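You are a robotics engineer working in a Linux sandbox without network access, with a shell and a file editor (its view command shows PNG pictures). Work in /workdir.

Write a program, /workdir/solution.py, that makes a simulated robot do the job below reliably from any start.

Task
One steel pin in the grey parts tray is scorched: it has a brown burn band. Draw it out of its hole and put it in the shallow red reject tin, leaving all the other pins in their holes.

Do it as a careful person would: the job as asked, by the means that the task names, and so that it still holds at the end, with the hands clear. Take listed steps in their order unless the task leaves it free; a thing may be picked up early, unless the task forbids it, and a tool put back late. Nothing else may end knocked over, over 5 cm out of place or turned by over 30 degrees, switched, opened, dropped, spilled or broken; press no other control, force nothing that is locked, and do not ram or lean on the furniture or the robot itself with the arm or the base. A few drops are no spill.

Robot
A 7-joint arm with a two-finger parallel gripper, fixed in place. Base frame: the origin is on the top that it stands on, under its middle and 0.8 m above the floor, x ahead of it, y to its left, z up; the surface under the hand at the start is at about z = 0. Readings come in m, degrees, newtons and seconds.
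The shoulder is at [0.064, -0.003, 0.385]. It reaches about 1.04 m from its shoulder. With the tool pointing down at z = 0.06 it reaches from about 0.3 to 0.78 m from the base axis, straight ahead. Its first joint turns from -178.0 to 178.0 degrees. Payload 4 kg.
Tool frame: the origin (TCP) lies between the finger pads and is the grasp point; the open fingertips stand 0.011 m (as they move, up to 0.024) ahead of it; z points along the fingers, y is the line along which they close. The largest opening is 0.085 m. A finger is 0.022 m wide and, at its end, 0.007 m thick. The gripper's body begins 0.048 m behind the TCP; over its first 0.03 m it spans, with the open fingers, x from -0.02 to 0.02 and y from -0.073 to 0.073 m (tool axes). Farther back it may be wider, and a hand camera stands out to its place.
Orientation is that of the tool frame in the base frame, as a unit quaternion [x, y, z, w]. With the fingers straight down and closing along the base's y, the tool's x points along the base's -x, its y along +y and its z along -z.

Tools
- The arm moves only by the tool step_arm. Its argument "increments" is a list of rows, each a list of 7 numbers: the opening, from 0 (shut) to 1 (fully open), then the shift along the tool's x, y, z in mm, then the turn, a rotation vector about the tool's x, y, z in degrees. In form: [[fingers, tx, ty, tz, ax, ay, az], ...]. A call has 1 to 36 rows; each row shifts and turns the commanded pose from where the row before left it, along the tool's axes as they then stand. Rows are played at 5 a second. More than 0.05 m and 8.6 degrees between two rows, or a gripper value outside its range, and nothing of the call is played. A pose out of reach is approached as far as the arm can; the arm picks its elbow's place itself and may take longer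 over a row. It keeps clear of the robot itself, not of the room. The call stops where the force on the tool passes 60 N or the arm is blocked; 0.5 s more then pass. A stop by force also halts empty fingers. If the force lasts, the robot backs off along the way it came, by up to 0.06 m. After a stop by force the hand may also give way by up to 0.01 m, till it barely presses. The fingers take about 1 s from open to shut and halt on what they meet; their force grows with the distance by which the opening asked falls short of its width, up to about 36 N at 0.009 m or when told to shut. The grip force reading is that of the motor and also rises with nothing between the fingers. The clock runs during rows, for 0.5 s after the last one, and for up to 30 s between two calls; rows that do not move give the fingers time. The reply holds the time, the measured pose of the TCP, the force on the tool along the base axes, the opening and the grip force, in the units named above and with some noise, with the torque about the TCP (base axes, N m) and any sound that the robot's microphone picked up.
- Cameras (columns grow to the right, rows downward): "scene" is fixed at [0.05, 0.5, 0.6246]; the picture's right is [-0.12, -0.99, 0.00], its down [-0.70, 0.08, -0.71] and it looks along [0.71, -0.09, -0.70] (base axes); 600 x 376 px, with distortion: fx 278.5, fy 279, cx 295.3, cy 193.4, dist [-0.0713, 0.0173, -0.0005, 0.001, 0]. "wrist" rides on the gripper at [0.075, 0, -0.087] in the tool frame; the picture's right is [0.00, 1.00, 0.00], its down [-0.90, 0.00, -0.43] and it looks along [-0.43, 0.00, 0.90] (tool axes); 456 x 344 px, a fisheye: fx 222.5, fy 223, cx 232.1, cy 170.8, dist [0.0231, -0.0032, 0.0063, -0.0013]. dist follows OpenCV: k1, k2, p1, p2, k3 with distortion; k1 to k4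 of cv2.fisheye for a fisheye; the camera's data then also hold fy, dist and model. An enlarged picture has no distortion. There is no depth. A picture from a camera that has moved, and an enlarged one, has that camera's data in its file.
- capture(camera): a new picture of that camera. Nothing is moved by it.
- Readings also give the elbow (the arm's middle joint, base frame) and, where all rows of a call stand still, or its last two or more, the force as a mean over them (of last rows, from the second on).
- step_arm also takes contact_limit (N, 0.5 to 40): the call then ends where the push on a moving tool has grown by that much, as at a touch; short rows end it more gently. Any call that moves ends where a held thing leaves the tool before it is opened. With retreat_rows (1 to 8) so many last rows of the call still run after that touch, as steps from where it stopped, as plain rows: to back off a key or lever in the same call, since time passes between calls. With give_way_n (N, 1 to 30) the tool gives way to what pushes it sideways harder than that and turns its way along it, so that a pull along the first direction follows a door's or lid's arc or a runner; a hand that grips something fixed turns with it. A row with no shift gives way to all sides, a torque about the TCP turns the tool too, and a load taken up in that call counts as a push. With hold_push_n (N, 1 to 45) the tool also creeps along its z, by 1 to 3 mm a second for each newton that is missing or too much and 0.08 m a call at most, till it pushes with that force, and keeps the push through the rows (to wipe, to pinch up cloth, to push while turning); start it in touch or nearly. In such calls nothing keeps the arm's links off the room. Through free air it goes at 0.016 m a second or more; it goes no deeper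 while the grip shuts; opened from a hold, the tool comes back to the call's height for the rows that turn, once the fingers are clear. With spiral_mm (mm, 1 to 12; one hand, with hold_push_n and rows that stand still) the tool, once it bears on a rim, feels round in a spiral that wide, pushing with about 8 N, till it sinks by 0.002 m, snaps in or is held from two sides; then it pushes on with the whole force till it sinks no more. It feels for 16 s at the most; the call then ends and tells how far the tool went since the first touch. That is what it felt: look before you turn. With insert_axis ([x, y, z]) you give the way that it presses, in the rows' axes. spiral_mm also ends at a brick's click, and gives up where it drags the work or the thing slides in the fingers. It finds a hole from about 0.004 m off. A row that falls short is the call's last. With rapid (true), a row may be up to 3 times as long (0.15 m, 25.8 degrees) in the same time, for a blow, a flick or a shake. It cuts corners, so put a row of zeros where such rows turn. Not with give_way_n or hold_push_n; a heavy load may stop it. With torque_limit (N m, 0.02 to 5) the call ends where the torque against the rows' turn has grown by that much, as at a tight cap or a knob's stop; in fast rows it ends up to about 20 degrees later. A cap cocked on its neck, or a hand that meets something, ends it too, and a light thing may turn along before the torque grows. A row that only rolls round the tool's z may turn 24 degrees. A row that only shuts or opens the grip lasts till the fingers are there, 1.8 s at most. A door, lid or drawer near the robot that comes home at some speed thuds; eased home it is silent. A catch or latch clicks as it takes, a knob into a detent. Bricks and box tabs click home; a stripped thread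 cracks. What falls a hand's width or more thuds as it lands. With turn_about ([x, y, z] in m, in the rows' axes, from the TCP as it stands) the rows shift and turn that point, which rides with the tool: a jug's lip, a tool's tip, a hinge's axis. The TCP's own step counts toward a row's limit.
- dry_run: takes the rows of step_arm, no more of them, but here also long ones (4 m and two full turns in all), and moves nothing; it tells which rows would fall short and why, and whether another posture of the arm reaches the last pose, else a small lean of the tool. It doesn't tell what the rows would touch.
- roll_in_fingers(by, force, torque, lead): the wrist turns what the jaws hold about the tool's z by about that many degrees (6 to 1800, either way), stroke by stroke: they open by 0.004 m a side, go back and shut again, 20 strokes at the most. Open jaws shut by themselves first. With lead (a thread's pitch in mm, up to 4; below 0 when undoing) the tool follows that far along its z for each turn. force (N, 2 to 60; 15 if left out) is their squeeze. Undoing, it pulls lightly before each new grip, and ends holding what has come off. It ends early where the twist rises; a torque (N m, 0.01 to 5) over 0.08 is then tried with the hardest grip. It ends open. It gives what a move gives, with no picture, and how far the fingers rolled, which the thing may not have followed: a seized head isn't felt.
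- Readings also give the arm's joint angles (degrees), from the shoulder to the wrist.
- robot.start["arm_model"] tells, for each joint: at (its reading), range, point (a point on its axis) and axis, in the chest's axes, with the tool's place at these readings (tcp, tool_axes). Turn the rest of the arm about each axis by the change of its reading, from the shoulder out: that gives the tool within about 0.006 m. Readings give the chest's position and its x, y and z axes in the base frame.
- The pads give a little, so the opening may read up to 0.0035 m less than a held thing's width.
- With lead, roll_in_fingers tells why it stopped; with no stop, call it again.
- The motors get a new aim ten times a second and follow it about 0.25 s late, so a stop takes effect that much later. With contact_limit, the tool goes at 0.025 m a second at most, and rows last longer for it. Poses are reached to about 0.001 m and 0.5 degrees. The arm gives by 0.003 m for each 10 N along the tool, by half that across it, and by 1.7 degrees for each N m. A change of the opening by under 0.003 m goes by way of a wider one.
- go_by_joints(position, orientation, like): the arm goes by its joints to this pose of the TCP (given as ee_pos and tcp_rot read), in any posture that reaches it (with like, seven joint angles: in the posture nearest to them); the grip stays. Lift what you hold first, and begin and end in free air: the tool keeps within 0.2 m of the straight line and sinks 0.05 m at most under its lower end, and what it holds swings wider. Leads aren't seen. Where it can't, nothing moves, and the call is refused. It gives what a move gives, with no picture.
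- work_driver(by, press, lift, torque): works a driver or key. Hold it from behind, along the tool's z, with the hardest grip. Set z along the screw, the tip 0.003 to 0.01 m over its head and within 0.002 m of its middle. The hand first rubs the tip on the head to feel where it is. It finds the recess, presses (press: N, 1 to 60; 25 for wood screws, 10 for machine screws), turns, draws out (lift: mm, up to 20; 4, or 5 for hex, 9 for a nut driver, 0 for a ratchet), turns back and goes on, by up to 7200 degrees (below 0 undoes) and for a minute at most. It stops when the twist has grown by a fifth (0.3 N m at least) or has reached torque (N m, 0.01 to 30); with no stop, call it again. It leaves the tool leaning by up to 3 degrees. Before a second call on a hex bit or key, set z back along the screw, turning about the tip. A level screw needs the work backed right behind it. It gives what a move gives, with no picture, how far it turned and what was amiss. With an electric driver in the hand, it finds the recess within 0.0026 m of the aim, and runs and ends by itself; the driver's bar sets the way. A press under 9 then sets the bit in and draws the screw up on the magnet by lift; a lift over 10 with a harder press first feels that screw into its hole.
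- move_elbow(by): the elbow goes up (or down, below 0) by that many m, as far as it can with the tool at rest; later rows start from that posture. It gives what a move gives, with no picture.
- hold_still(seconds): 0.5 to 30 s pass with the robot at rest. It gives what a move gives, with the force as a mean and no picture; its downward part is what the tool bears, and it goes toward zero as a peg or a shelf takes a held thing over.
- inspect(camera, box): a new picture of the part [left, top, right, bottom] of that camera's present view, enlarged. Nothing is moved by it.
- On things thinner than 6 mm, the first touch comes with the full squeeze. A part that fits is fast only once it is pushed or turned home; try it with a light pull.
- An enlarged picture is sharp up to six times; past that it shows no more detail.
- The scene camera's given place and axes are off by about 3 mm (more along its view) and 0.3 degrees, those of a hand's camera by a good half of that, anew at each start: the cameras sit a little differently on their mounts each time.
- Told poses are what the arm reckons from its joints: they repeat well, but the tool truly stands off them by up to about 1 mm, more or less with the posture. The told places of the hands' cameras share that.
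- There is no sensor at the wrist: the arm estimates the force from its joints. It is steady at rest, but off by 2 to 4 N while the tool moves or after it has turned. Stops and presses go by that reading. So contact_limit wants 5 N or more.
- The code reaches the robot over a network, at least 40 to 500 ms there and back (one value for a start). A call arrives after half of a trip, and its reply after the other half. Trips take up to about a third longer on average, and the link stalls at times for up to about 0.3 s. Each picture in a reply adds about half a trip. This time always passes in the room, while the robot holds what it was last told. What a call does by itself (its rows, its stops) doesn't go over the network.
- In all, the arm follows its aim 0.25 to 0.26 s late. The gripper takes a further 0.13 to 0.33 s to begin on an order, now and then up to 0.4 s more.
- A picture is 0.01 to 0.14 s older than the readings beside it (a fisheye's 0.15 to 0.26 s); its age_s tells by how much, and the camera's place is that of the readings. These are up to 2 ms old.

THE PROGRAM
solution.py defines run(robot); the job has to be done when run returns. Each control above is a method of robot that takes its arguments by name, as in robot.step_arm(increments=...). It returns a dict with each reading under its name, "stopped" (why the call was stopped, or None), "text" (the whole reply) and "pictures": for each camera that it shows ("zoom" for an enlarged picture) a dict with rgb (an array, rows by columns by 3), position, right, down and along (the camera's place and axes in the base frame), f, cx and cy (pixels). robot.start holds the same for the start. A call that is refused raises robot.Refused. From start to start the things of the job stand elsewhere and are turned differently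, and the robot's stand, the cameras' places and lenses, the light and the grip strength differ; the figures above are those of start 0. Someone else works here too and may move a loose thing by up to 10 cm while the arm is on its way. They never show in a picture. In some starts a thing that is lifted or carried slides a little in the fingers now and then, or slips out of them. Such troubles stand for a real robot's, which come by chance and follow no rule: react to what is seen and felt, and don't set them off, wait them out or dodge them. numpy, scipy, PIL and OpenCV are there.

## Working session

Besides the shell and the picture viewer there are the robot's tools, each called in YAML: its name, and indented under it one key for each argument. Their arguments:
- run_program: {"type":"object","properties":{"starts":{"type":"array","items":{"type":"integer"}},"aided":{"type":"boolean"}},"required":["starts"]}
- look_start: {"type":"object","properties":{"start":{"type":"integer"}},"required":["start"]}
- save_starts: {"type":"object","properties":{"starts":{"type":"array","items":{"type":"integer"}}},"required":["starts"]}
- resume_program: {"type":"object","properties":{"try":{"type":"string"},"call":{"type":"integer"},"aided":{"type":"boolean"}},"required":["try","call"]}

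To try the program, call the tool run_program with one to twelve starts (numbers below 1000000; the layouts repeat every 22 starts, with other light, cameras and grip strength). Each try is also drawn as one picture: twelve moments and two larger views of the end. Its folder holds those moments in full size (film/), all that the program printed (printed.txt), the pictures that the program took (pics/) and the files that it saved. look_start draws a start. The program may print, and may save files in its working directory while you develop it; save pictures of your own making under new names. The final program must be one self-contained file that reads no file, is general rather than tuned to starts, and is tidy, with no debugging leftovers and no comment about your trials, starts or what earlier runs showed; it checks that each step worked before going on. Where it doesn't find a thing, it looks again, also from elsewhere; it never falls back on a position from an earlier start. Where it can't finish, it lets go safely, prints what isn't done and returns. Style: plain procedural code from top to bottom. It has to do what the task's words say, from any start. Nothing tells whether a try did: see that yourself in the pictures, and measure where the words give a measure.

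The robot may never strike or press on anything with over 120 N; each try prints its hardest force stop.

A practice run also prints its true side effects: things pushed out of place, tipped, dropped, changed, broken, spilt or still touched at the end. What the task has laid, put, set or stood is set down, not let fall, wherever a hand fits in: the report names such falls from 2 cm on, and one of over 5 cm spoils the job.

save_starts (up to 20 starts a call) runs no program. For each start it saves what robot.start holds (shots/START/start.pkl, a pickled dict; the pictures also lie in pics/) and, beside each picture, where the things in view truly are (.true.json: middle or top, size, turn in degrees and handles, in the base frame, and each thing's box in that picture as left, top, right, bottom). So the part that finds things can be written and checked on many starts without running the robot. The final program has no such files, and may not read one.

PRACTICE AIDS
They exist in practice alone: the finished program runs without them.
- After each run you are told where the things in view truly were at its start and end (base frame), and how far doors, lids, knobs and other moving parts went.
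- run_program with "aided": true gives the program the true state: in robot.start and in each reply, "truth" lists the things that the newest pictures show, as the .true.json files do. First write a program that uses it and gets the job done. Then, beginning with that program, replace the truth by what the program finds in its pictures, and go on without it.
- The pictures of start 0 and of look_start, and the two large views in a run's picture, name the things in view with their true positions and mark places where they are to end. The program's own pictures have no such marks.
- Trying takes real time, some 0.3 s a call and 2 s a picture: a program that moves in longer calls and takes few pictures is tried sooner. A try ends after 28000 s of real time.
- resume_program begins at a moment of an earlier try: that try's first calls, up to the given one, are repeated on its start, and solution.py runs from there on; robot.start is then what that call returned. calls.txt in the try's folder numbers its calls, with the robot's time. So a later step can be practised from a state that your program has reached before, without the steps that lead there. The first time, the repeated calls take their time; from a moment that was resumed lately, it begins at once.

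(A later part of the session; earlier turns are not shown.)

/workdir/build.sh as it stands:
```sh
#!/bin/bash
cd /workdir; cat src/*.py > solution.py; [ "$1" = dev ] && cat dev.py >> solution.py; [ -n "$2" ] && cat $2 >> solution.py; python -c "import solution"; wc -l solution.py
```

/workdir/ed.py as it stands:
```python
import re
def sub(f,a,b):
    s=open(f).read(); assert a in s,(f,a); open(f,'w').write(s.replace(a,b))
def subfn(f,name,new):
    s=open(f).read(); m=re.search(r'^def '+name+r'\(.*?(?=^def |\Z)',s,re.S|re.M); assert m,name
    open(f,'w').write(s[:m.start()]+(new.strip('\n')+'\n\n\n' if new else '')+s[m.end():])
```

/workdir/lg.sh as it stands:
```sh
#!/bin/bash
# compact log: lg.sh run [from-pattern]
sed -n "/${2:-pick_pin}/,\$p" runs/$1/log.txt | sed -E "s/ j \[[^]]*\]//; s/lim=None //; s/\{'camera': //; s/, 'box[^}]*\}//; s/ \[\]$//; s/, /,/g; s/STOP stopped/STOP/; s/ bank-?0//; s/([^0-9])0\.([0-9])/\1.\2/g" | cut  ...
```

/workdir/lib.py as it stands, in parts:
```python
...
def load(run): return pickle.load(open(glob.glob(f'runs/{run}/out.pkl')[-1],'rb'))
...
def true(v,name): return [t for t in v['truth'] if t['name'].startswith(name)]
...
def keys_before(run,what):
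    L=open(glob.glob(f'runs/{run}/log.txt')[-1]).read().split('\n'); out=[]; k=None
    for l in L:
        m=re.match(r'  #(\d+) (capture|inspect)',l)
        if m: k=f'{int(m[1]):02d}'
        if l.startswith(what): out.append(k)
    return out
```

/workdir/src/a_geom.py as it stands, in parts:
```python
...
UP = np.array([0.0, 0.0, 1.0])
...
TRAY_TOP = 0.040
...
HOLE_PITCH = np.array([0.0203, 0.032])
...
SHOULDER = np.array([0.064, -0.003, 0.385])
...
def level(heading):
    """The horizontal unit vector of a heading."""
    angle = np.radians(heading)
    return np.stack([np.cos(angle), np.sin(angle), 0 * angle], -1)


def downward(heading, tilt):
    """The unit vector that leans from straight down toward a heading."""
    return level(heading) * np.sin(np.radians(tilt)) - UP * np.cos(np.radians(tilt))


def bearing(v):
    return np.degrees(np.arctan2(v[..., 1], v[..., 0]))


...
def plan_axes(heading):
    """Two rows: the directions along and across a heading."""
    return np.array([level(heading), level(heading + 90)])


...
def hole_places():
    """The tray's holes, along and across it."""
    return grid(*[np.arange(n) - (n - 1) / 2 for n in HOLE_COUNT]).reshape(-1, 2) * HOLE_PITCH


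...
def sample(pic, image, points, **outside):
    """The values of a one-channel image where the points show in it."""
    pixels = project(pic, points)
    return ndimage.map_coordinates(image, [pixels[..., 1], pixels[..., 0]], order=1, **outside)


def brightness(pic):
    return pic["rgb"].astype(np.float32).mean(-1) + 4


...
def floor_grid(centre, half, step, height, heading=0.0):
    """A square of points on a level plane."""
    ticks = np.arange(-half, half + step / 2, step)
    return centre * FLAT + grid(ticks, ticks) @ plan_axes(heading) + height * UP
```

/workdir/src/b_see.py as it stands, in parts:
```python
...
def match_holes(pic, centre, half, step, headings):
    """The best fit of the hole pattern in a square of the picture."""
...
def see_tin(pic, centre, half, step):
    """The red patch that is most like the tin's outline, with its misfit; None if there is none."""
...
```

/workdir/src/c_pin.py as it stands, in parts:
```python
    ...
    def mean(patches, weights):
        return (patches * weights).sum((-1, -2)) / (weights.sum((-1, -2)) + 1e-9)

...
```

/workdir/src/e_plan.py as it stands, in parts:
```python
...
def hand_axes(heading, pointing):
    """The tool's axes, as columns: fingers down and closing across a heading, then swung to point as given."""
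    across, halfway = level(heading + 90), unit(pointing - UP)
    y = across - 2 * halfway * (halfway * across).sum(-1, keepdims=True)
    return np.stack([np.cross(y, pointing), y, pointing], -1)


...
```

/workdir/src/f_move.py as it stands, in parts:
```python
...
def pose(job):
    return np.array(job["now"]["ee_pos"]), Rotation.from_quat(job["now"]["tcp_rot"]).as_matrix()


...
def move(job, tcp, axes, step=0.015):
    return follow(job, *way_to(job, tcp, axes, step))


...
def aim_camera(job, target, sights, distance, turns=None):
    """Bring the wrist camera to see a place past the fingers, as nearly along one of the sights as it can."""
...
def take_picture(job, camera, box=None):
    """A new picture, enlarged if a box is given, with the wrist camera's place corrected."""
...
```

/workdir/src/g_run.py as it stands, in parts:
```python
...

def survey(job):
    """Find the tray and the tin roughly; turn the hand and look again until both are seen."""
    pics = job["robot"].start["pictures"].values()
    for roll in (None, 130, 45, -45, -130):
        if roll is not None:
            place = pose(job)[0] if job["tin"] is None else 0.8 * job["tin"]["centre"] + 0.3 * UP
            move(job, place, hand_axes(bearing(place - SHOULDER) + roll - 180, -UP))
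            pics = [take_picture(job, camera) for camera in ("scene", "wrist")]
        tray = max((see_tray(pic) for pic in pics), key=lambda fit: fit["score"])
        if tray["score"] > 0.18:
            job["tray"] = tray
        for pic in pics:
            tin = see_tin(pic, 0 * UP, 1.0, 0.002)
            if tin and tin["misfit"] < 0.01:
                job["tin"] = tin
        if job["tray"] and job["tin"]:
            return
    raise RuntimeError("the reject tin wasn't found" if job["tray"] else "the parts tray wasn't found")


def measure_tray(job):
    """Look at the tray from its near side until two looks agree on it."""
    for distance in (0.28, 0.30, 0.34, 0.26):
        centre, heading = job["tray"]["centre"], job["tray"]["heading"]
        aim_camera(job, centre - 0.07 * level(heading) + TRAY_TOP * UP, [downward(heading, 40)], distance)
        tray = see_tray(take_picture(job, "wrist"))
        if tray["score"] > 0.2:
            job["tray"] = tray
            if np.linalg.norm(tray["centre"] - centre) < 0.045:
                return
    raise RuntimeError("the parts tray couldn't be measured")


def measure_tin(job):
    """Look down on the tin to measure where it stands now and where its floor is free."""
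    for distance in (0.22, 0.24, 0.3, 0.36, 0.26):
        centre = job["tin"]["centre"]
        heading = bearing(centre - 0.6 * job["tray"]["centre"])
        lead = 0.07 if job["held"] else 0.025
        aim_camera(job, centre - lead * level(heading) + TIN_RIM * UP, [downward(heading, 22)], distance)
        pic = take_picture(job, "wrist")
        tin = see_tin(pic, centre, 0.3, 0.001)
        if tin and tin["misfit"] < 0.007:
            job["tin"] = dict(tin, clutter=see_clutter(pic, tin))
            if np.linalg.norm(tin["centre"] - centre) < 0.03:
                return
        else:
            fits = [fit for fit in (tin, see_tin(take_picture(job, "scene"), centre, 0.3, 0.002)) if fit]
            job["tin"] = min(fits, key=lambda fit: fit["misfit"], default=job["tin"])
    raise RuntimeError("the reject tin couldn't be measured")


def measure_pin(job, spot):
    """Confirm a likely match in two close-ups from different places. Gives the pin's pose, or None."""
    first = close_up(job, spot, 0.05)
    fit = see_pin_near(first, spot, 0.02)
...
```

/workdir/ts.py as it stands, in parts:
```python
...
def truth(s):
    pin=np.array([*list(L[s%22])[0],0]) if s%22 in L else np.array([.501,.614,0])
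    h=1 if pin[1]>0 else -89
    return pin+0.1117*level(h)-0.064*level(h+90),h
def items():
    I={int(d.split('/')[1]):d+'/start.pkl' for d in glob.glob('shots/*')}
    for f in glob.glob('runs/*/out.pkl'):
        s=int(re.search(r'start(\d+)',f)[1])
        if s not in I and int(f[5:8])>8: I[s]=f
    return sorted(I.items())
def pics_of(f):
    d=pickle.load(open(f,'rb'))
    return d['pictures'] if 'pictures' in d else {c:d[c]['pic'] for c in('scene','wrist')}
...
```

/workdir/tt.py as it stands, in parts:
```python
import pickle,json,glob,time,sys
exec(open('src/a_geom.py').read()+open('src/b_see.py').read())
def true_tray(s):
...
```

```bash
cd /workdir && for r in runs/*start400 runs/*start407; do ./lg.sh $(basename $r) . | sed -n '2,/measure_tin/p'; done; cat > ts2.py <<'E'
from ts import *
def contrasts(pic,tray,step=0.002):
    points=floor_grid(tray['centre'],0.2,step,TRAY_TOP,tray['heading'])
    shade = sample(pic, np.log(brightness(pic)), points, cval=4.5)
    spots = np.tanh((cv2.GaussianBlur(shade, (0, 0), 0.008 / step) - shade) / 0.2)
    spots=cv2.GaussianBlur(spots,(0,0),1.2)
    at=lambda off: ndimage.map_coordinates(spots,((hole_places()+off*HOLE_PITCH)/step+100).T,order=1).mean()
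    return at(0)-(at(np.array([.5,0]))+at(np.array([-.5,0])))/2, at(0)-(at(np.array([0,.5]))+at(np.array([0,-.5])))/2
R=pickle.load(open('ts.pkl','rb')); I=dict(items()); rows=[]
for s,A in R:
    P=pics_of(I[s]); c,h=truth(s)
    for k,n in enumerate(('scene','wrist')):
        t=dict(centre=c+A[k,1:3]@plan_axes(h),heading=h+A[k,3]); err=np.hypot(*A[k,1:3])
        rows.append((s,k,0 if err<.06 and abs(A[k,3])<5 else 1 if err<.2 and abs(A[k,3])<5 else 2,A[k,0],*contrasts(P[n],t)))
rows=np.array(rows)
for g in range(3):
    m=rows[:,2]==g; print(g,np.round(np.percentile(rows[m,4:].min(1),[0,5,25,50,90,100]),2))
print(np.round(rows[(rows[:,2]==2)&(rows[:,3]>.085)],2).tolist())
E
python ts2.py
```

```text
< see_camera_offset .0013
< see_tray {score=.1189 centre=[.196,.27,.0] heading=-2.0000}
< see_tray {score=.0725 centre=[.432,.584,.0] heading=-.5000}
< see_tin {centre=[.1892,.5941,.0] heading=162.8015 misfit=.0004}
< see_tin {centre=[.1797,.5942,.0] heading=164.2488 misfit=.0034}
  #2 t=9.6 rows=14 [.1441,.4748,.2998] R(h30 lean0) F [-2.0,-.7,1.6] op .0852 .0  
  #3 capture 'scene'}
  #4 capture 'wrist'}
< see_tray {score=.1179 centre=[.136,.238,.0] heading=-.5000}
< see_tray {score=.2876 centre=[.558,.582,.0] heading=.0000}
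< see_tin {centre=[.1886,.5941,.0] heading=162.4744 misfit=.0010}
< see_tin {centre=[.1818,.5936,.0] heading=162.4076 misfit=.0003}
> measure_tray ()
  #5 t=19.0 rows=13 [.4135,.5824,.2167] R(h0 lean26) F [-1.0,.4,2.0] op .0852 .0  
  #6 t=19.8 rows=1 [.4149,.5827,.2104] R(h-0 lean26) F [-.9,-.3,1.6] op .0852 .1  
  #7 capture 'wrist'}
< see_tray {score=.5222 centre=[.56,.552,.0] heading=1.0000}
> measure_tin ()
< see_camera_offset .0021
< see_tray {score=.1706 centre=[.174,.264,.0] heading=.0000}
< see_tray {score=.0997 centre=[.524,.542,.0] heading=1.0000}
< see_tin {centre=[.3266,.5608,.0] heading=102.5288 misfit=.0038}
< see_tin {centre=[.3298,.5565,.0] heading=103.0919 misfit=.0086}
  #2 t=9.7 rows=13 [.2642,.4448,.3] R(h16 lean-0) F [.0,-.6,-1.0] op .0853 .1  
  #3 capture 'scene'}
  #4 capture 'wrist'}
< see_tray {score=.0832 centre=[.154,.32,.0] heading=6.5000}
< see_tray {score=.2760 centre=[.608,.546,.0] heading=.0000}
< see_tin {centre=[.3264,.5599,.0] heading=103.1340 misfit=.0021}
< see_tin {centre=[.3305,.56,.0] heading=102.2648 misfit=.0015}
> measure_tray ()
  #5 t=19.3 rows=10 [.4647,.547,.2207] R(h0 lean27) F [-.3,.0,-2.5] op .0853 .0  
  #6 t=20.3 rows=1 [.4645,.5461,.21] R(h0 lean26) F [-1.3,-.5,-1.1] op .0853 .1  
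  #7 capture 'wrist'}
< see_tray {score=.3396 centre=[.61,.548,.0] heading=.5000}
> measure_tin ()
0 [0.21 0.39 0.62 0.83 1.16 1.26]
1 [0.05 0.19 0.27 0.37 0.57 1.01]
2 [-0.1  -0.01  0.03  0.08  0.16  0.19]
[[1.0, 0.0, 2.0, 0.12, 0.07, -0.1], [400.0, 0.0, 2.0, 0.12, 0.19, 0.43], [404.0, 1.0, 2.0, 0.09, 0.28, 0.09], [407.0, 0.0, 2.0, 0.17, 0.04, 0.1], [510.0, 0.0, 2.0, 0.19, 0.05, 0.16], [1015.0, 0.0, 2.0, 0.12, 0.01, -0.03], [1020.0, 0.0, 2.0, 0.09, 0.18, 0.27], [1033.0, 0.0, 2.0, 0.2, 0.06, 0.17]]
```

```bash
cd /workdir && python - <<'E'
from ed import *
subfn('src/b_see.py','see_tray','''
def hole_contrast(pic, tray):
    """How well the holes stand out from the plate between them, along as well as across. Mere stripes give 0."""
    axes, shade = plan_axes(tray["heading"]), np.log(brightness(pic))
    holes = tray["centre"] + hole_places() @ axes + TRAY_TOP * UP
    gaps = holes + (HOLE_PITCH[:, None] / 2 * axes)[:, None]
    return float(np.tanh((sample(pic, shade, gaps) - sample(pic, shade, holes)) / 0.2).mean(-1).min())


def see_tray(pic):
    """The tray's centre and the heading of its rows, away from the robot, with a score."""
    tray = match_holes(pic, 0 * UP, 1.1, 0.004, np.arange(0, 180, 3))
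    tray = match_holes(pic, tray["centre"], 0.28, 0.002, tray["heading"] + np.arange(-2, 2.1, 0.5))
    if level(tray["heading"]) @ tray["centre"] < 0:
        tray["heading"] -= 180
    return tray
''')
E
cat > ts2.py <<'E'
from ts import *
R=pickle.load(open('ts.pkl','rb')); I=dict(items()); rows=[]
def cls(e,dh): err=np.hypot(*e); return 0 if err<.06 and abs(dh)<5 else 1 if err<.2 and abs(dh)<5 else 2
for s,A in R:
    P=pics_of(I[s]); c,h=truth(s)
    for k,n in enumerate(('scene','wrist')):
        t=dict(centre=c+A[k,1:3]@plan_axes(h),heading=h+A[k,3])
        rows.append((s,k,cls(A[k,1:3],A[k,3]),A[k,0],hole_contrast(P[n],t)))
E=[]
for f in sorted(glob.glob('runs/0[12]*/log.txt')):
    s=int(re.search(r'start(\d+)',f)[1]); c,h=truth(s); D=pickle.load(open(f.replace('log.txt','out.pkl'),'rb')); on=False
    for l in open(f):
        if l.startswith('>'):
            if on: E.append(last)
            on='measure_tray' in l
        m=re.match(r'  #(\d+) (capture|inspect)',l)
        if m: k=f'{int(m[1]):02d}'
        if on and l.startswith('< see_tray'):
            v=[float(x) for x in re.findall(r'-?\d+\.\d+',l)]; t=dict(score=v[0],centre=np.array(v[1:4]),heading=v[4]); e=(t['centre']-c)@plan_axes(h).T
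            rows.append((s,2,3 if cls(e,v[4]-h)<2 else 2,v[0],hole_contrast(D[k]['pic'],t))); last=(s,*np.round(e*1000),v[0])
rows=np.array(rows)
for g in range(4):
    m=rows[:,2]==g; print(g,m.sum(),np.round(np.percentile(rows[m,4],[0,5,25,50,90,100]),2),'score',np.round(np.percentile(rows[m,3],[0,5,25,50,90,100]),2),'min',np.round(np.percentile(np.minimum(rows[m,3],1.5*rows[m,4]),[0,5,25,50,90,100]),2))
print(np.round(rows[(rows[:,2]==2)&(rows[:,3]>.085)],2).tolist())
E=np.array(E); print(len(E)); print(E[np.abs(E[:,1:3]).max(1)>9].tolist())
E
python ts2.py
```

```text
0 209 [0.03 0.37 0.57 0.68 0.82 0.97] score [0.12 0.2  0.3  0.42 0.75 0.91] min [0.05 0.2  0.3  0.42 0.75 0.91]
1 65 [-0.06  0.01  0.15  0.22  0.51  0.65] score [0.06 0.09 0.12 0.16 0.31 0.51] min [-0.09  0.02  0.11  0.16  0.29  0.51]
2 39 [-0.18 -0.07 -0.01  0.08  0.17  0.24] score [0.05 0.06 0.07 0.07 0.12 0.2 ] min [-0.28 -0.1  -0.01  0.07  0.09  0.2 ]
3 85 [0.49 0.58 0.67 0.73 0.78 0.9 ] score [0.31 0.39 0.44 0.51 0.58 0.67] min [0.31 0.39 0.44 0.51 0.58 0.67]
[[1.0, 0.0, 2.0, 0.12, -0.12], [400.0, 0.0, 2.0, 0.12, 0.24], [404.0, 1.0, 2.0, 0.09, 0.03], [407.0, 0.0, 2.0, 0.17, -0.0], [510.0, 0.0, 2.0, 0.19, 0.13], [1015.0, 0.0, 2.0, 0.12, -0.04], [1020.0, 0.0, 2.0, 0.09, 0.2], [1033.0, 0.0, 2.0, 0.2, 0.18], [1.0, 2.0, 2.0, 0.1, -0.02]]
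82
[[510.0, -296.0, -411.0, 0.0706]]
```

```bash
cd /workdir && python - <<'E'
from ed import *
sub('src/b_see.py','''    gaps = holes + (HOLE_PITCH[:, None] / 2 * axes)[:, None]
''','''    gaps = holes + (np.vstack([np.diag(HOLE_PITCH), -np.diag(HOLE_PITCH)]) / 2 @ axes)[:, None]
''')
E
python ts2.py
```

```text
0 209 [0.03 0.37 0.57 0.68 0.82 0.97] score [0.12 0.2  0.3  0.42 0.75 0.91] min [0.05 0.2  0.3  0.42 0.75 0.91]
1 65 [-0.06  0.01  0.13  0.22  0.5   0.65] score [0.06 0.09 0.12 0.16 0.31 0.51] min [-0.09  0.02  0.11  0.16  0.29  0.51]
2 39 [-0.18 -0.14 -0.05 -0.01  0.07  0.12] score [0.05 0.06 0.07 0.07 0.12 0.2 ] min [-0.28 -0.2  -0.07 -0.02  0.08  0.12]
3 85 [0.49 0.58 0.67 0.72 0.78 0.9 ] score [0.31 0.39 0.44 0.51 0.58 0.67] min [0.31 0.39 0.44 0.51 0.58 0.67]
[[1.0, 0.0, 2.0, 0.12, -0.14], [400.0, 0.0, 2.0, 0.12, 0.08], [404.0, 1.0, 2.0, 0.09, 0.03], [407.0, 0.0, 2.0, 0.17, -0.06], [510.0, 0.0, 2.0, 0.19, -0.03], [1015.0, 0.0, 2.0, 0.12, -0.14], [1020.0, 0.0, 2.0, 0.09, 0.0], [1033.0, 0.0, 2.0, 0.2, -0.02], [1.0, 2.0, 2.0, 0.1, -0.02]]
82
[[510.0, -296.0, -411.0, 0.0706]]
```

```bash
cd /workdir && python - <<'E'
from ed import *
sub('src/b_see.py','''        tray["heading"] -= 180
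    return tray
''','''        tray["heading"] -= 180
    return dict(tray, score=min(tray["score"], hole_contrast(pic, tray)))
''')
sub('src/b_see.py','''    """How well the holes stand out from the plate between them, along as well as across. Mere stripes give 0."""''','''    """How well the holes stand out from the plate on all four sides of them. Mere stripes give 0."""''')
subfn('src/g_run.py','survey','''
def measure_tray(job):
    """Look at the tray from its near side until two looks agree on it. True if they did."""
    for distance in (0.28, 0.30, 0.34, 0.26):
        centre, heading = job["tray"]["centre"], job["tray"]["heading"]
        aim_camera(job, centre - 0.07 * level(heading) + TRAY_TOP * UP, [downward(heading, 40)], distance)
        tray = see_tray(take_picture(job, "wrist"))
        if tray["score"] > 0.15:
            job["tray"] = tray
        if tray["score"] > 0.2 and np.linalg.norm(tray["centre"] - centre) < 0.045:
            return True
    return False


def SURVEY(job):
    """Find the tin roughly and the tray exactly; turn the hand and look again until both are known."""
    pics = job["robot"].start["pictures"].values()
    for roll in (None, 130, 45, -45, -130):
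        if roll is not None:
            place = pose(job)[0] if job["tin"] is None else 0.8 * job["tin"]["centre"] + 0.3 * UP
            move(job, place, hand_axes(bearing(place - SHOULDER) + roll - 180, -UP))
            pics = [take_picture(job, camera) for camera in ("scene", "wrist")]
        tray = max((see_tray(pic) for pic in pics), key=lambda fit: fit["score"])
        if tray["score"] > 0.15:
            job["tray"] = tray
        for pic in pics:
            tin = see_tin(pic, 0 * UP, 1.0, 0.002)
            if tin and tin["misfit"] < 0.01:
                job["tin"] = tin
        if job["tray"] and job["tin"]:
            if measure_tray(job):
                return
            job["tray"] = None
    raise RuntimeError("the reject tin wasn't found" if job["tray"] else "the parts tray wasn't found")
''')
s=open('src/g_run.py').read()
a=s.index('def measure_tray',s.index('def SURVEY')); b=s.index('def measure_tin')
s=(s[:a]+s[b:]).replace('def SURVEY','def survey')
open('src/g_run.py','w').write(s)
sub('src/g_run.py','''        survey(job)
        measure_tray(job)
''','''        survey(job)
''')
sub('src/g_run.py','''        else:
            measure_tray(job)
''','''        elif not measure_tray(job):
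            raise RuntimeError("the parts tray was lost from sight")
''')
E
cat > ts3.py <<'E'
from ts import *
def one(it):
    s,f=it; P=pics_of(f); T={t['name']:t for c in('scene','wrist') for t in json.load(open(f'shots/{s}/pics/000_{c}.true.json'))['things']}['reject tin']; out=[]
    for k in('scene','wrist'):
        t=see_tin(P[k],0*UP,1.0,0.002); out.append((t['misfit'],np.linalg.norm((t['centre']-T['centre'])[:2])) if t else (1,1))
    return s,np.array(out)
R=Pool(2).map(one,[i for i in items() if 'shots' in i[1]])
for s,A in R:
    ok=A[:,0]<.01
    if not ok.any() or A[ok,1].max()>.015: print(s,s%22,np.round(A*1000).tolist())
print(len(R),np.mean([A[:,0]<.01 for s,A in R],0))
E
python ts3.py; ./build.sh dev; ./lg.sh 021_start504 | sed -n '1,16p'
```

```text
11 11 [[2.0, 16.0], [3.0, 5.0]]
1007 17 [[11.0, 11.0], [1000.0, 1000.0]]
1062 6 [[2.0, 15.0], [2.0, 1.0]]
102 [0.99019608 0.75490196]
974 solution.py
> pick_pin (,{band=[.6124,-.5495,.0598] axis=[.0163,.0174,.9997] score=.7053 sight=[.1009,-.7439,-.6606]})
< stands_in_hole True
< plan_grip ([.6122,-.5392,.068],R(h-89 lean35),.0120)
  #18 t=42.6 rows=3 [.6385,-.5192,.1518] R(h-89 lean35) F [-4.9,-1.0,1.0] op .0211 .0  
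  #19 t=44.1 rows=3 [.6121,-.5152,.1366] R(h-89 lean35) F [-5.6,-.3,.3] op .0211 .1  
  #20 t=46.7 rows=9 lim=8 [.612,-.5167,.1017] R(h-89 lean35) F [-1.0,1.2,-.5] op .0211 .1  
  #21 inspect 'wrist'
< see_pins {band=[.6129,-.5631,.0521] axis=[-.0057,-.1845,.9828] score=.7255 spot=[.6134,-.5495,.0598]}[.15]
  #22 t=48.8 rows=1 lim=8 [.6122,-.5162,.1004] R(h-89 lean35) F [1.5,.1,.8] op .0211 .1  
  #23 t=51.6 rows=10 lim=8 [.6124,-.5388,.068] R(h-89 lean35) F [.2,-.6,1.0] op .0211 .0  
  #24 t=53.7 rows=3 [.6129,-.5391,.0687] R(h-89 lean35) F [-.9,.0,.9] op .0115 35.8  
  #25 t=56.3 rows=9 lim=15 [.6127,-.5388,.1035] R(h-89 lean35) F [1.1,.0,-2.5] op .0048 32.8  
  #26 t=58.2 rows=9 lim=6 [.6134,-.5389,.0939] R(h-89 lean35) F [1.0,-.1,2.0] op .0048 33.4 STOP in row 5: the force on the tool changed by as much as was asked; the comm
  #27 t=60.1 rows=3 [.6131,-.539,.0937] R(h-89 lean35) F [-1.0,-1.2,1.1] op .0208 .1  
  #28 t=62.1 rows=6 [.6124,-.5158,.1266] R(h-89 lean35) F [.6,-2.0,1.6] op .0208 .1  
< pick_pin False
```

run_program:
  starts: [510,1033,1007,1064,1069,1042,1013,1036,1015,1006,1029]

```text
start 510: the program ran to its end; ended at 92 s after 45 calls; force stops 0; side effects: none; picture: runs/026_start510/film.png
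truly, at the start (base frame, m): scorched pin middle [0.451, 0.614, 0.056], turned 57.0 degrees; reject tin middle [0.185, 0.595, 0.018], turned -17.0 degrees; broken pin stub middle [0.165, 0.593, 0.01], turned -37.0 degrees; broken pin stub middle [0.151, 0.616, 0.01], turned -3.0 degrees; pin rack middle [0.18, 0.315, 0.013], turned 0.0 degrees; broken pin stub middle [0.201, 0.597, 0.01], turned -11.0 degrees; broken pin stub middle [0.218, 0.573, 0.01], turned -26.0 degrees
truly, at the end (base frame, m): scorched pin middle [0.191, 0.578, 0.014], turned 93.0 degrees; reject tin middle [0.185, 0.595, 0.018], turned -17.0 degrees; broken pin stub middle [0.201, 0.598, 0.01], turned -11.0 degrees; broken pin stub middle [0.218, 0.573, 0.01], turned -26.0 degrees; broken pin stub middle [0.151, 0.616, 0.01], turned -3.0 degrees; broken pin stub middle [0.164, 0.596, 0.01], turned -39.0 degrees; steel pin middle [0.45, 0.646, 0.056], turned 47.0 degrees; steel pin middle [0.45, 0.678, 0.056], turned 37.0 degrees; steel pin middle [0.471, 0.646, 0.056], turned 84.0 degrees; steel pin middle [0.47, 0.678, 0.056], turned 74.0 degrees; steel pin middle [0.471, 0.614, 0.056], turned 94.0 degrees; steel pin middle [0.491, 0.647, 0.056], turned 121.0 degrees; steel pin middle [0.49, 0.678, 0.056], turned 111.0 degrees; steel pin middle [0.491, 0.615, 0.056], turned 131.0 degrees; steel pin middle [0.511, 0.647, 0.056], turned 158.0 degrees; steel pin middle [0.511, 0.679, 0.056], turned 148.0 degrees
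Done: the scorched pin lies in the reject tin.

start 1033: the program ran to its end; ended at 101 s after 48 calls; force stops 0; side effects: none; picture: runs/026_start1033/film.png
truly, at the start (base frame, m): scorched pin middle [0.501, 0.614, 0.056], turned 57.0 degrees; reject tin middle [0.176, 0.588, 0.018], turned -133.0 degrees; broken pin stub middle [0.142, 0.568, 0.01], turned -142.0 degrees; broken pin stub middle [0.171, 0.573, 0.01], turned -127.0 degrees; broken pin stub middle [0.183, 0.607, 0.01], turned -153.0 degrees; broken pin stub middle [0.21, 0.609, 0.01], turned -119.0 degrees; pin rack middle [0.23, 0.315, 0.013], turned 0.0 degrees
truly, at the end (base frame, m): scorched pin middle [0.166, 0.591, 0.01], turned 91.0 degrees; reject tin middle [0.176, 0.588, 0.018], turned -133.0 degrees; broken pin stub middle [0.21, 0.609, 0.01], turned -119.0 degrees; broken pin stub middle [0.183, 0.606, 0.01], turned -153.0 degrees; broken pin stub middle [0.167, 0.565, 0.01], turned -120.0 degrees; broken pin stub middle [0.142, 0.568, 0.01], turned -142.0 degrees; steel pin middle [0.5, 0.646, 0.056], turned 47.0 degrees; steel pin middle [0.5, 0.678, 0.056], turned 37.0 degrees; steel pin middle [0.521, 0.646, 0.056], turned 84.0 degrees; steel pin middle [0.52, 0.678, 0.056], turned 74.0 degrees; steel pin middle [0.521, 0.614, 0.056], turned 94.0 degrees; steel pin middle [0.541, 0.647, 0.056], turned 121.0 degrees; steel pin middle [0.541, 0.615, 0.056], turned 131.0 degrees; steel pin middle [0.562, 0.615, 0.056], turned 168.0 degrees; pin rack middle [0.23, 0.315, 0.013], turned 0.0 degrees; steel pin middle [0.582, 0.615, 0.056], turned -155.0 degrees
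Done: the scorched pin lies in the reject tin.

start 1007: the program ran to its end; ended at 127 s after 56 calls; force stops 0; side effects: none; picture: runs/026_start1007/film.png
truly, at the start (base frame, m): scorched pin middle [0.501, 0.614, 0.056], turned 57.0 degrees; reject tin middle [0.148, 0.605, 0.018], turned -69.0 degrees; pin rack middle [0.23, 0.315, 0.013], turned 0.0 degrees; parts tray middle [0.618, 0.553, 0.02], turned 1.0 degrees; steel pin middle [0.521, 0.614, 0.056], turned 94.0 degrees; steel pin middle [0.541, 0.615, 0.056], turned 131.0 degrees; steel pin middle [0.562, 0.615, 0.056], turned 168.0 degrees; steel pin middle [0.582, 0.615, 0.056], turned -155.0 degrees; steel pin middle [0.602, 0.616, 0.056], turned -118.0 degrees
truly, at the end (base frame, m): scorched pin middle [0.146, 0.612, 0.01], turned -88.0 degrees; reject tin middle [0.148, 0.605, 0.018], turned -69.0 degrees; broken pin stub middle [0.144, 0.645, 0.01], turned -55.0 degrees; broken pin stub middle [0.134, 0.623, 0.01], turned -88.0 degrees; broken pin stub middle [0.164, 0.591, 0.01], turned -53.0 degrees; broken pin stub middle [0.155, 0.551, 0.01], turned 104.0 degrees; steel pin middle [0.5, 0.678, 0.056], turned 37.0 degrees; steel pin middle [0.5, 0.646, 0.056], turned 47.0 degrees; steel pin middle [0.521, 0.614, 0.056], turned 94.0 degrees; pin rack middle [0.23, 0.315, 0.013], turned 0.0 degrees; loader power cable middle [-0.01, 0.996, 0.271]
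Done: the scorched pin lies in the reject tin.

start 1064: the program ran to its end; ended at 92 s after 51 calls; force stops 0; side effects: none; picture: runs/026_start1064/film.png
truly, at the start (base frame, m): scorched pin middle [0.451, 0.614, 0.056], turned 57.0 degrees; reject tin middle [0.146, 0.693, 0.018], turned 147.0 degrees; pin rack middle [0.18, 0.315, 0.013], turned 0.0 degrees; broken pin stub middle [0.13, 0.695, 0.01], turned 153.0 degrees; broken pin stub middle [0.173, 0.664, 0.01], turned 161.0 degrees; broken pin stub middle [0.165, 0.689, 0.01], turned 127.0 degrees; broken pin stub middle [0.12, 0.723, 0.01], turned 138.0 degrees
truly, at the end (base frame, m): scorched pin middle [0.142, 0.691, 0.02], turned 73.0 degrees; reject tin middle [0.146, 0.693, 0.018], turned 147.0 degrees; broken pin stub middle [0.173, 0.664, 0.01], turned 161.0 degrees; broken pin stub middle [0.165, 0.689, 0.01], turned 127.0 degrees; broken pin stub middle [0.129, 0.696, 0.01], turned 153.0 degrees; broken pin stub middle [0.12, 0.723, 0.01], turned 138.0 degrees; steel pin middle [0.45, 0.646, 0.056], turned 47.0 degrees; steel pin middle [0.45, 0.678, 0.056], turned 37.0 degrees; steel pin middle [0.471, 0.614, 0.056], turned 94.0 degrees; pin rack middle [0.18, 0.315, 0.013], turned 0.0 degrees; steel pin middle [0.471, 0.646, 0.056], turned 84.0 degrees; steel pin middle [0.47, 0.678, 0.056], turned 74.0 degrees; steel pin middle [0.491, 0.615, 0.056], turned 131.0 degrees; steel pin middle [0.491, 0.647, 0.056], turned 121.0 degrees; steel pin middle [0.49, 0.678, 0.056], turned 111.0 degrees; steel pin middle [0.511, 0.647, 0.056], turned 158.0 degrees
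Done: the scorched pin lies in the reject tin.

start 1069: the program ran to its end; ended at 93 s after 52 calls; force stops 0; side effects: none; picture: runs/026_start1069/film.png
truly, at the start (base frame, m): scorched pin middle [0.451, 0.614, 0.056], turned 57.0 degrees; reject tin middle [0.13, 0.64, 0.018], turned -41.0 degrees; broken pin stub middle [0.111, 0.646, 0.01], turned -61.0 degrees; broken pin stub middle [0.151, 0.607, 0.01], turned -50.0 degrees; broken pin stub middle [0.107, 0.673, 0.01], turned -27.0 degrees; pin rack middle [0.18, 0.315, 0.013], turned 0.0 degrees; broken pin stub middle [0.145, 0.636, 0.01], turned -35.0 degrees
truly, at the end (base frame, m): scorched pin middle [0.111, 0.659, 0.01], turned 100.0 degrees; reject tin middle [0.13, 0.64, 0.018], turned -41.0 degrees; broken pin stub middle [0.151, 0.607, 0.01], turned -50.0 degrees; broken pin stub middle [0.12, 0.63, 0.01], turned 119.0 degrees; broken pin stub middle [0.145, 0.636, 0.01], turned -35.0 degrees; broken pin stub middle [0.106, 0.675, 0.01], turned -29.0 degrees; pin rack middle [0.18, 0.315, 0.013], turned 0.0 degrees; steel pin middle [0.45, 0.646, 0.056], turned 47.0 degrees; steel pin middle [0.45, 0.678, 0.056], turned 37.0 degrees; steel pin middle [0.471, 0.614, 0.056], turned 94.0 degrees; steel pin middle [0.471, 0.646, 0.056], turned 84.0 degrees; steel pin middle [0.47, 0.678, 0.056], turned 74.0 degrees; steel pin middle [0.491, 0.615, 0.056], turned 131.0 degrees; steel pin middle [0.491, 0.647, 0.056], turned 121.0 degrees; steel pin middle [0.49, 0.678, 0.056], turned 111.0 degrees; steel pin middle [0.511, 0.647, 0.056], turned 158.0 degrees
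Done: the scorched pin lies in the reject tin.

start 1042: the program ran to its end; ended at 99 s after 52 calls; force stops 0; side effects: none; picture: runs/026_start1042/film.png
truly, at the start (base frame, m): scorched pin middle [0.451, 0.614, 0.056], turned 57.0 degrees; reject tin middle [0.146, 0.693, 0.018], turned 147.0 degrees; broken pin stub middle [0.13, 0.695, 0.01], turned 153.0 degrees; broken pin stub middle [0.173, 0.664, 0.01], turned 161.0 degrees; pin rack middle [0.18, 0.315, 0.013], turned 0.0 degrees; broken pin stub middle [0.12, 0.723, 0.01], turned 138.0 degrees; broken pin stub middle [0.165, 0.689, 0.01], turned 127.0 degrees
truly, at the end (base frame, m): scorched pin middle [0.113, 0.697, 0.02], turned 48.0 degrees; reject tin middle [0.146, 0.693, 0.018], turned 147.0 degrees; broken pin stub middle [0.173, 0.664, 0.01], turned 161.0 degrees; broken pin stub middle [0.165, 0.689, 0.01], turned 127.0 degrees; broken pin stub middle [0.124, 0.698, 0.01], turned 153.0 degrees; broken pin stub middle [0.12, 0.723, 0.01], turned 138.0 degrees; steel pin middle [0.45, 0.646, 0.056], turned 47.0 degrees; steel pin middle [0.45, 0.678, 0.056], turned 37.0 degrees; pin rack middle [0.18, 0.315, 0.013], turned 0.0 degrees; steel pin middle [0.471, 0.614, 0.056], turned 94.0 degrees; steel pin middle [0.471, 0.646, 0.056], turned 84.0 degrees; steel pin middle [0.47, 0.678, 0.056], turned 74.0 degrees; steel pin middle [0.491, 0.615, 0.056], turned 131.0 degrees; steel pin middle [0.491, 0.647, 0.056], turned 121.0 degrees; steel pin middle [0.49, 0.678, 0.056], turned 111.0 degrees; steel pin middle [0.511, 0.679, 0.056], turned 148.0 degrees
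Done: the scorched pin lies in the reject tin.

start 1013: the program ran to its end; ended at 92 s after 48 calls; force stops 0; side effects: none; picture: runs/026_start1013/film.png
truly, at the start (base frame, m): scorched pin middle [0.614, -0.551, 0.056], turned -33.0 degrees; reject tin middle [0.607, -0.304, 0.018], turned -67.0 degrees; collet switch middle [0.128, 0.155, 0.455], turned to -35.0 degrees (shut -35.0, open 35.0); coolant switch middle [0.128, 0.227, 0.455], turned to -35.0 degrees (shut -35.0, open 35.0); broken pin stub middle [0.601, -0.265, 0.01], turned -53.0 degrees; pin rack middle [0.315, -0.28, 0.013], turned -90.0 degrees; broken pin stub middle [0.593, -0.29, 0.01], turned -87.0 degrees
truly, at the end (base frame, m): scorched pin middle [0.603, -0.299, 0.01], turned 124.0 degrees; reject tin middle [0.607, -0.304, 0.018], turned -67.0 degrees; broken pin stub middle [0.592, -0.286, 0.01], turned -85.0 degrees; broken pin stub middle [0.612, -0.343, 0.01], turned -76.0 degrees; broken pin stub middle [0.618, -0.316, 0.01], turned -61.0 degrees; broken pin stub middle [0.601, -0.265, 0.01], turned -53.0 degrees; pin rack middle [0.315, -0.28, 0.013], turned -90.0 degrees; steel pin middle [0.646, -0.55, 0.056], turned -43.0 degrees; steel pin middle [0.614, -0.571, 0.056], turned 4.0 degrees; steel pin middle [0.646, -0.571, 0.056], turned -6.0 degrees; steel pin middle [0.678, -0.55, 0.056], turned -53.0 degrees; steel pin middle [0.615, -0.592, 0.056], turned 41.0 degrees; steel pin middle [0.678, -0.57, 0.056], turned -16.0 degrees; steel pin middle [0.646, -0.591, 0.056], turned 31.0 degrees; steel pin middle [0.615, -0.612, 0.056], turned 78.0 degrees; steel pin middle [0.678, -0.59, 0.056], turned 21.0 degrees
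truly, parts that move: collet switch turns from -35 (shut) to 35 (open) degrees: -35 at the start, -35 to -35 on the way, -35 at the end; coolant switch turns from -35 (shut) to 35 (open) degrees: -35 at the start, -35 to -35 on the way, -35 at the end
Done: the scorched pin lies in the reject tin.

start 1036: the program ran to its end; ended at 93 s after 45 calls; force stops 0; side effects: none; picture: runs/026_start1036/film.png
truly, at the start (base frame, m): scorched pin middle [0.501, 0.614, 0.056], turned 57.0 degrees; reject tin middle [0.314, 0.515, 0.018], turned 98.0 degrees; broken pin stub middle [0.305, 0.528, 0.01], turned 104.0 degrees; pin rack middle [0.23, 0.315, 0.013], turned 0.0 degrees; broken pin stub middle [0.32, 0.554, 0.01], turned 89.0 degrees; broken pin stub middle [0.324, 0.498, 0.01], turned 78.0 degrees
truly, at the end (base frame, m): scorched pin middle [0.3, 0.491, 0.01], turned 49.0 degrees; reject tin middle [0.314, 0.515, 0.018], turned 98.0 degrees; broken pin stub middle [0.32, 0.553, 0.01], turned 89.0 degrees; broken pin stub middle [0.307, 0.529, 0.01], turned 102.0 degrees; broken pin stub middle [0.326, 0.508, 0.01], turned -100.0 degrees; broken pin stub middle [0.309, 0.459, 0.01], turned -75.0 degrees; steel pin middle [0.5, 0.646, 0.056], turned 47.0 degrees; steel pin middle [0.521, 0.614, 0.056], turned 94.0 degrees; steel pin middle [0.5, 0.678, 0.056], turned 37.0 degrees; steel pin middle [0.521, 0.646, 0.056], turned 84.0 degrees; steel pin middle [0.541, 0.615, 0.056], turned 131.0 degrees; steel pin middle [0.52, 0.678, 0.056], turned 74.0 degrees; steel pin middle [0.541, 0.647, 0.056], turned 121.0 degrees; steel pin middle [0.562, 0.615, 0.056], turned 168.0 degrees; steel pin middle [0.54, 0.678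, 0.056], turned 111.0 degrees; steel pin middle [0.561, 0.647, 0.056], turned 158.0 degrees
Done: the scorched pin lies in the reject tin.

start 1015: the program ran to its end; ended at 91 s after 43 calls; force stops 0; side effects: none; picture: runs/026_start1015/film.png
truly, at the start (base frame, m): scorched pin middle [0.614, -0.551, 0.056], turned -33.0 degrees; reject tin middle [0.58, -0.296, 0.018], turned 88.0 degrees; pin rack middle [0.315, -0.28, 0.013], turned -90.0 degrees; broken pin stub middle [0.592, -0.259, 0.01], turned 79.0 degrees; broken pin stub middle [0.574, -0.281, 0.01], turned 94.0 degrees; cell lamp switch middle [0.128, 0.155, 0.27], turned to 35.0 degrees (shut -35.0, open 35.0); reset button middle [0.133, 0.155, 0.375], slid to -0.0 (shut 0.0, open 0.004); broken pin stub middle [0.587, -0.314, 0.01], turned 68.0 degrees; broken pin stub middle [0.569, -0.334, 0.01], turned 102.0 degrees; emergency stop button middle [0.114, 0.197, 0.19], slid to 0.0 (shut 0.0, open 0.008)
truly, at the end (base frame, m): scorched pin middle [0.583, -0.293, 0.01], turned -60.0 degrees; reject tin middle [0.58, -0.296, 0.018], turned 88.0 degrees; broken pin stub middle [0.569, -0.334, 0.01], turned 102.0 degrees; broken pin stub middle [0.572, -0.273, 0.01], turned 98.0 degrees; broken pin stub middle [0.587, -0.316, 0.01], turned 68.0 degrees; broken pin stub middle [0.592, -0.259, 0.01], turned 79.0 degrees; pin rack middle [0.315, -0.28, 0.013], turned -90.0 degrees; steel pin middle [0.646, -0.55, 0.056], turned -43.0 degrees; steel pin middle [0.614, -0.571, 0.056], turned 4.0 degrees; steel pin middle [0.678, -0.55, 0.056], turned -53.0 degrees; steel pin middle [0.646, -0.571, 0.056], turned -6.0 degrees; steel pin middle [0.615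, -0.591, 0.056], turned 41.0 degrees; steel pin middle [0.678, -0.57, 0.056], turned -16.0 degrees; steel pin middle [0.647, -0.591, 0.056], turned 31.0 degrees; steel pin middle [0.615, -0.612, 0.056], turned 78.0 degrees; steel pin middle [0.678, -0.59, 0.056], turned 21.0 degrees
truly, parts that move: cell lamp switch turns from -35 (shut) to 35 (open) degrees: 35 at the start, 35 to 35 on the way, 35 at the end; reset button slides from 0 (shut) to 4 (open) mm: -0 at the start, -0 to -0 on the way, -0 at the end; emergency stop button slides from 0 (shut) to 8 (open) mm: 0 at the start, 0 to 0 on the way, 0 at the end
Done: the scorched pin lies in the reject tin.

start 1006: the program ran to its end; ended at 89 s after 45 calls; force stops 0; side effects: none; picture: runs/026_start1006/film.png
truly, at the start (base frame, m): scorched pin middle [0.501, 0.614, 0.056], turned 57.0 degrees; reject tin middle [0.195, 0.692, 0.018], turned 90.0 degrees; broken pin stub middle [0.185, 0.653, 0.01], turned 104.0 degrees
truly, at the end (base frame, m): scorched pin middle [0.184, 0.676, 0.01], turned 47.0 degrees; reject tin middle [0.195, 0.692, 0.018], turned 90.0 degrees; broken pin stub middle [0.185, 0.653, 0.01], turned 104.0 degrees; broken pin stub middle [0.205, 0.678, 0.01], turned 70.0 degrees; broken pin stub middle [0.188, 0.706, 0.01], turned 96.0 degrees; broken pin stub middle [0.206, 0.73, 0.01], turned 81.0 degrees; pin rack middle [0.23, 0.315, 0.013], turned 0.0 degrees; steel pin middle [0.5, 0.646, 0.056], turned 47.0 degrees; steel pin middle [0.5, 0.678, 0.056], turned 37.0 degrees; steel pin middle [0.521, 0.614, 0.056], turned 94.0 degrees; steel pin middle [0.521, 0.646, 0.056], turned 84.0 degrees; steel pin middle [0.52, 0.678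, 0.056], turned 74.0 degrees; steel pin middle [0.541, 0.615, 0.056], turned 131.0 degrees; steel pin middle [0.541, 0.647, 0.056], turned 121.0 degrees; steel pin middle [0.54, 0.678, 0.056], turned 111.0 degrees; steel pin middle [0.561, 0.679, 0.056], turned 148.0 degrees
Done: the scorched pin lies in the reject tin.

start 1029: the program ran to its end; ended at 94 s after 45 calls; force stops 0; side effects: none; picture: runs/026_start1029/film.png
truly, at the start (base frame, m): scorched pin middle [0.501, 0.614, 0.056], turned 57.0 degrees; reject tin middle [0.148, 0.605, 0.018], turned -69.0 degrees; broken pin stub middle [0.151, 0.566, 0.01], turned -78.0 degrees; broken pin stub middle [0.159, 0.594, 0.01], turned -63.0 degrees; broken pin stub middle [0.134, 0.619, 0.01], turned -89.0 degrees; broken pin stub middle [0.144, 0.645, 0.01], turned -55.0 degrees; pin rack middle [0.23, 0.315, 0.013], turned 0.0 degrees
truly, at the end (base frame, m): scorched pin middle [0.146, 0.591, 0.02], turned 68.0 degrees; reject tin middle [0.148, 0.605, 0.018], turned -69.0 degrees; broken pin stub middle [0.151, 0.566, 0.01], turned -78.0 degrees; broken pin stub middle [0.161, 0.593, 0.01], turned -61.0 degrees; broken pin stub middle [0.134, 0.619, 0.01], turned -89.0 degrees; broken pin stub middle [0.144, 0.645, 0.01], turned -55.0 degrees; pin rack middle [0.23, 0.315, 0.013], turned 0.0 degrees; steel pin middle [0.5, 0.646, 0.056], turned 47.0 degrees; steel pin middle [0.521, 0.614, 0.056], turned 94.0 degrees; steel pin middle [0.521, 0.646, 0.056], turned 84.0 degrees; steel pin middle [0.541, 0.615, 0.056], turned 131.0 degrees; steel pin middle [0.541, 0.647, 0.056], turned 121.0 degrees; steel pin middle [0.562, 0.615, 0.056], turned 168.0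 degrees; steel pin middle [0.582, 0.615, 0.056], turned -155.0 degrees
Done: the scorched pin lies in the reject tin.
```

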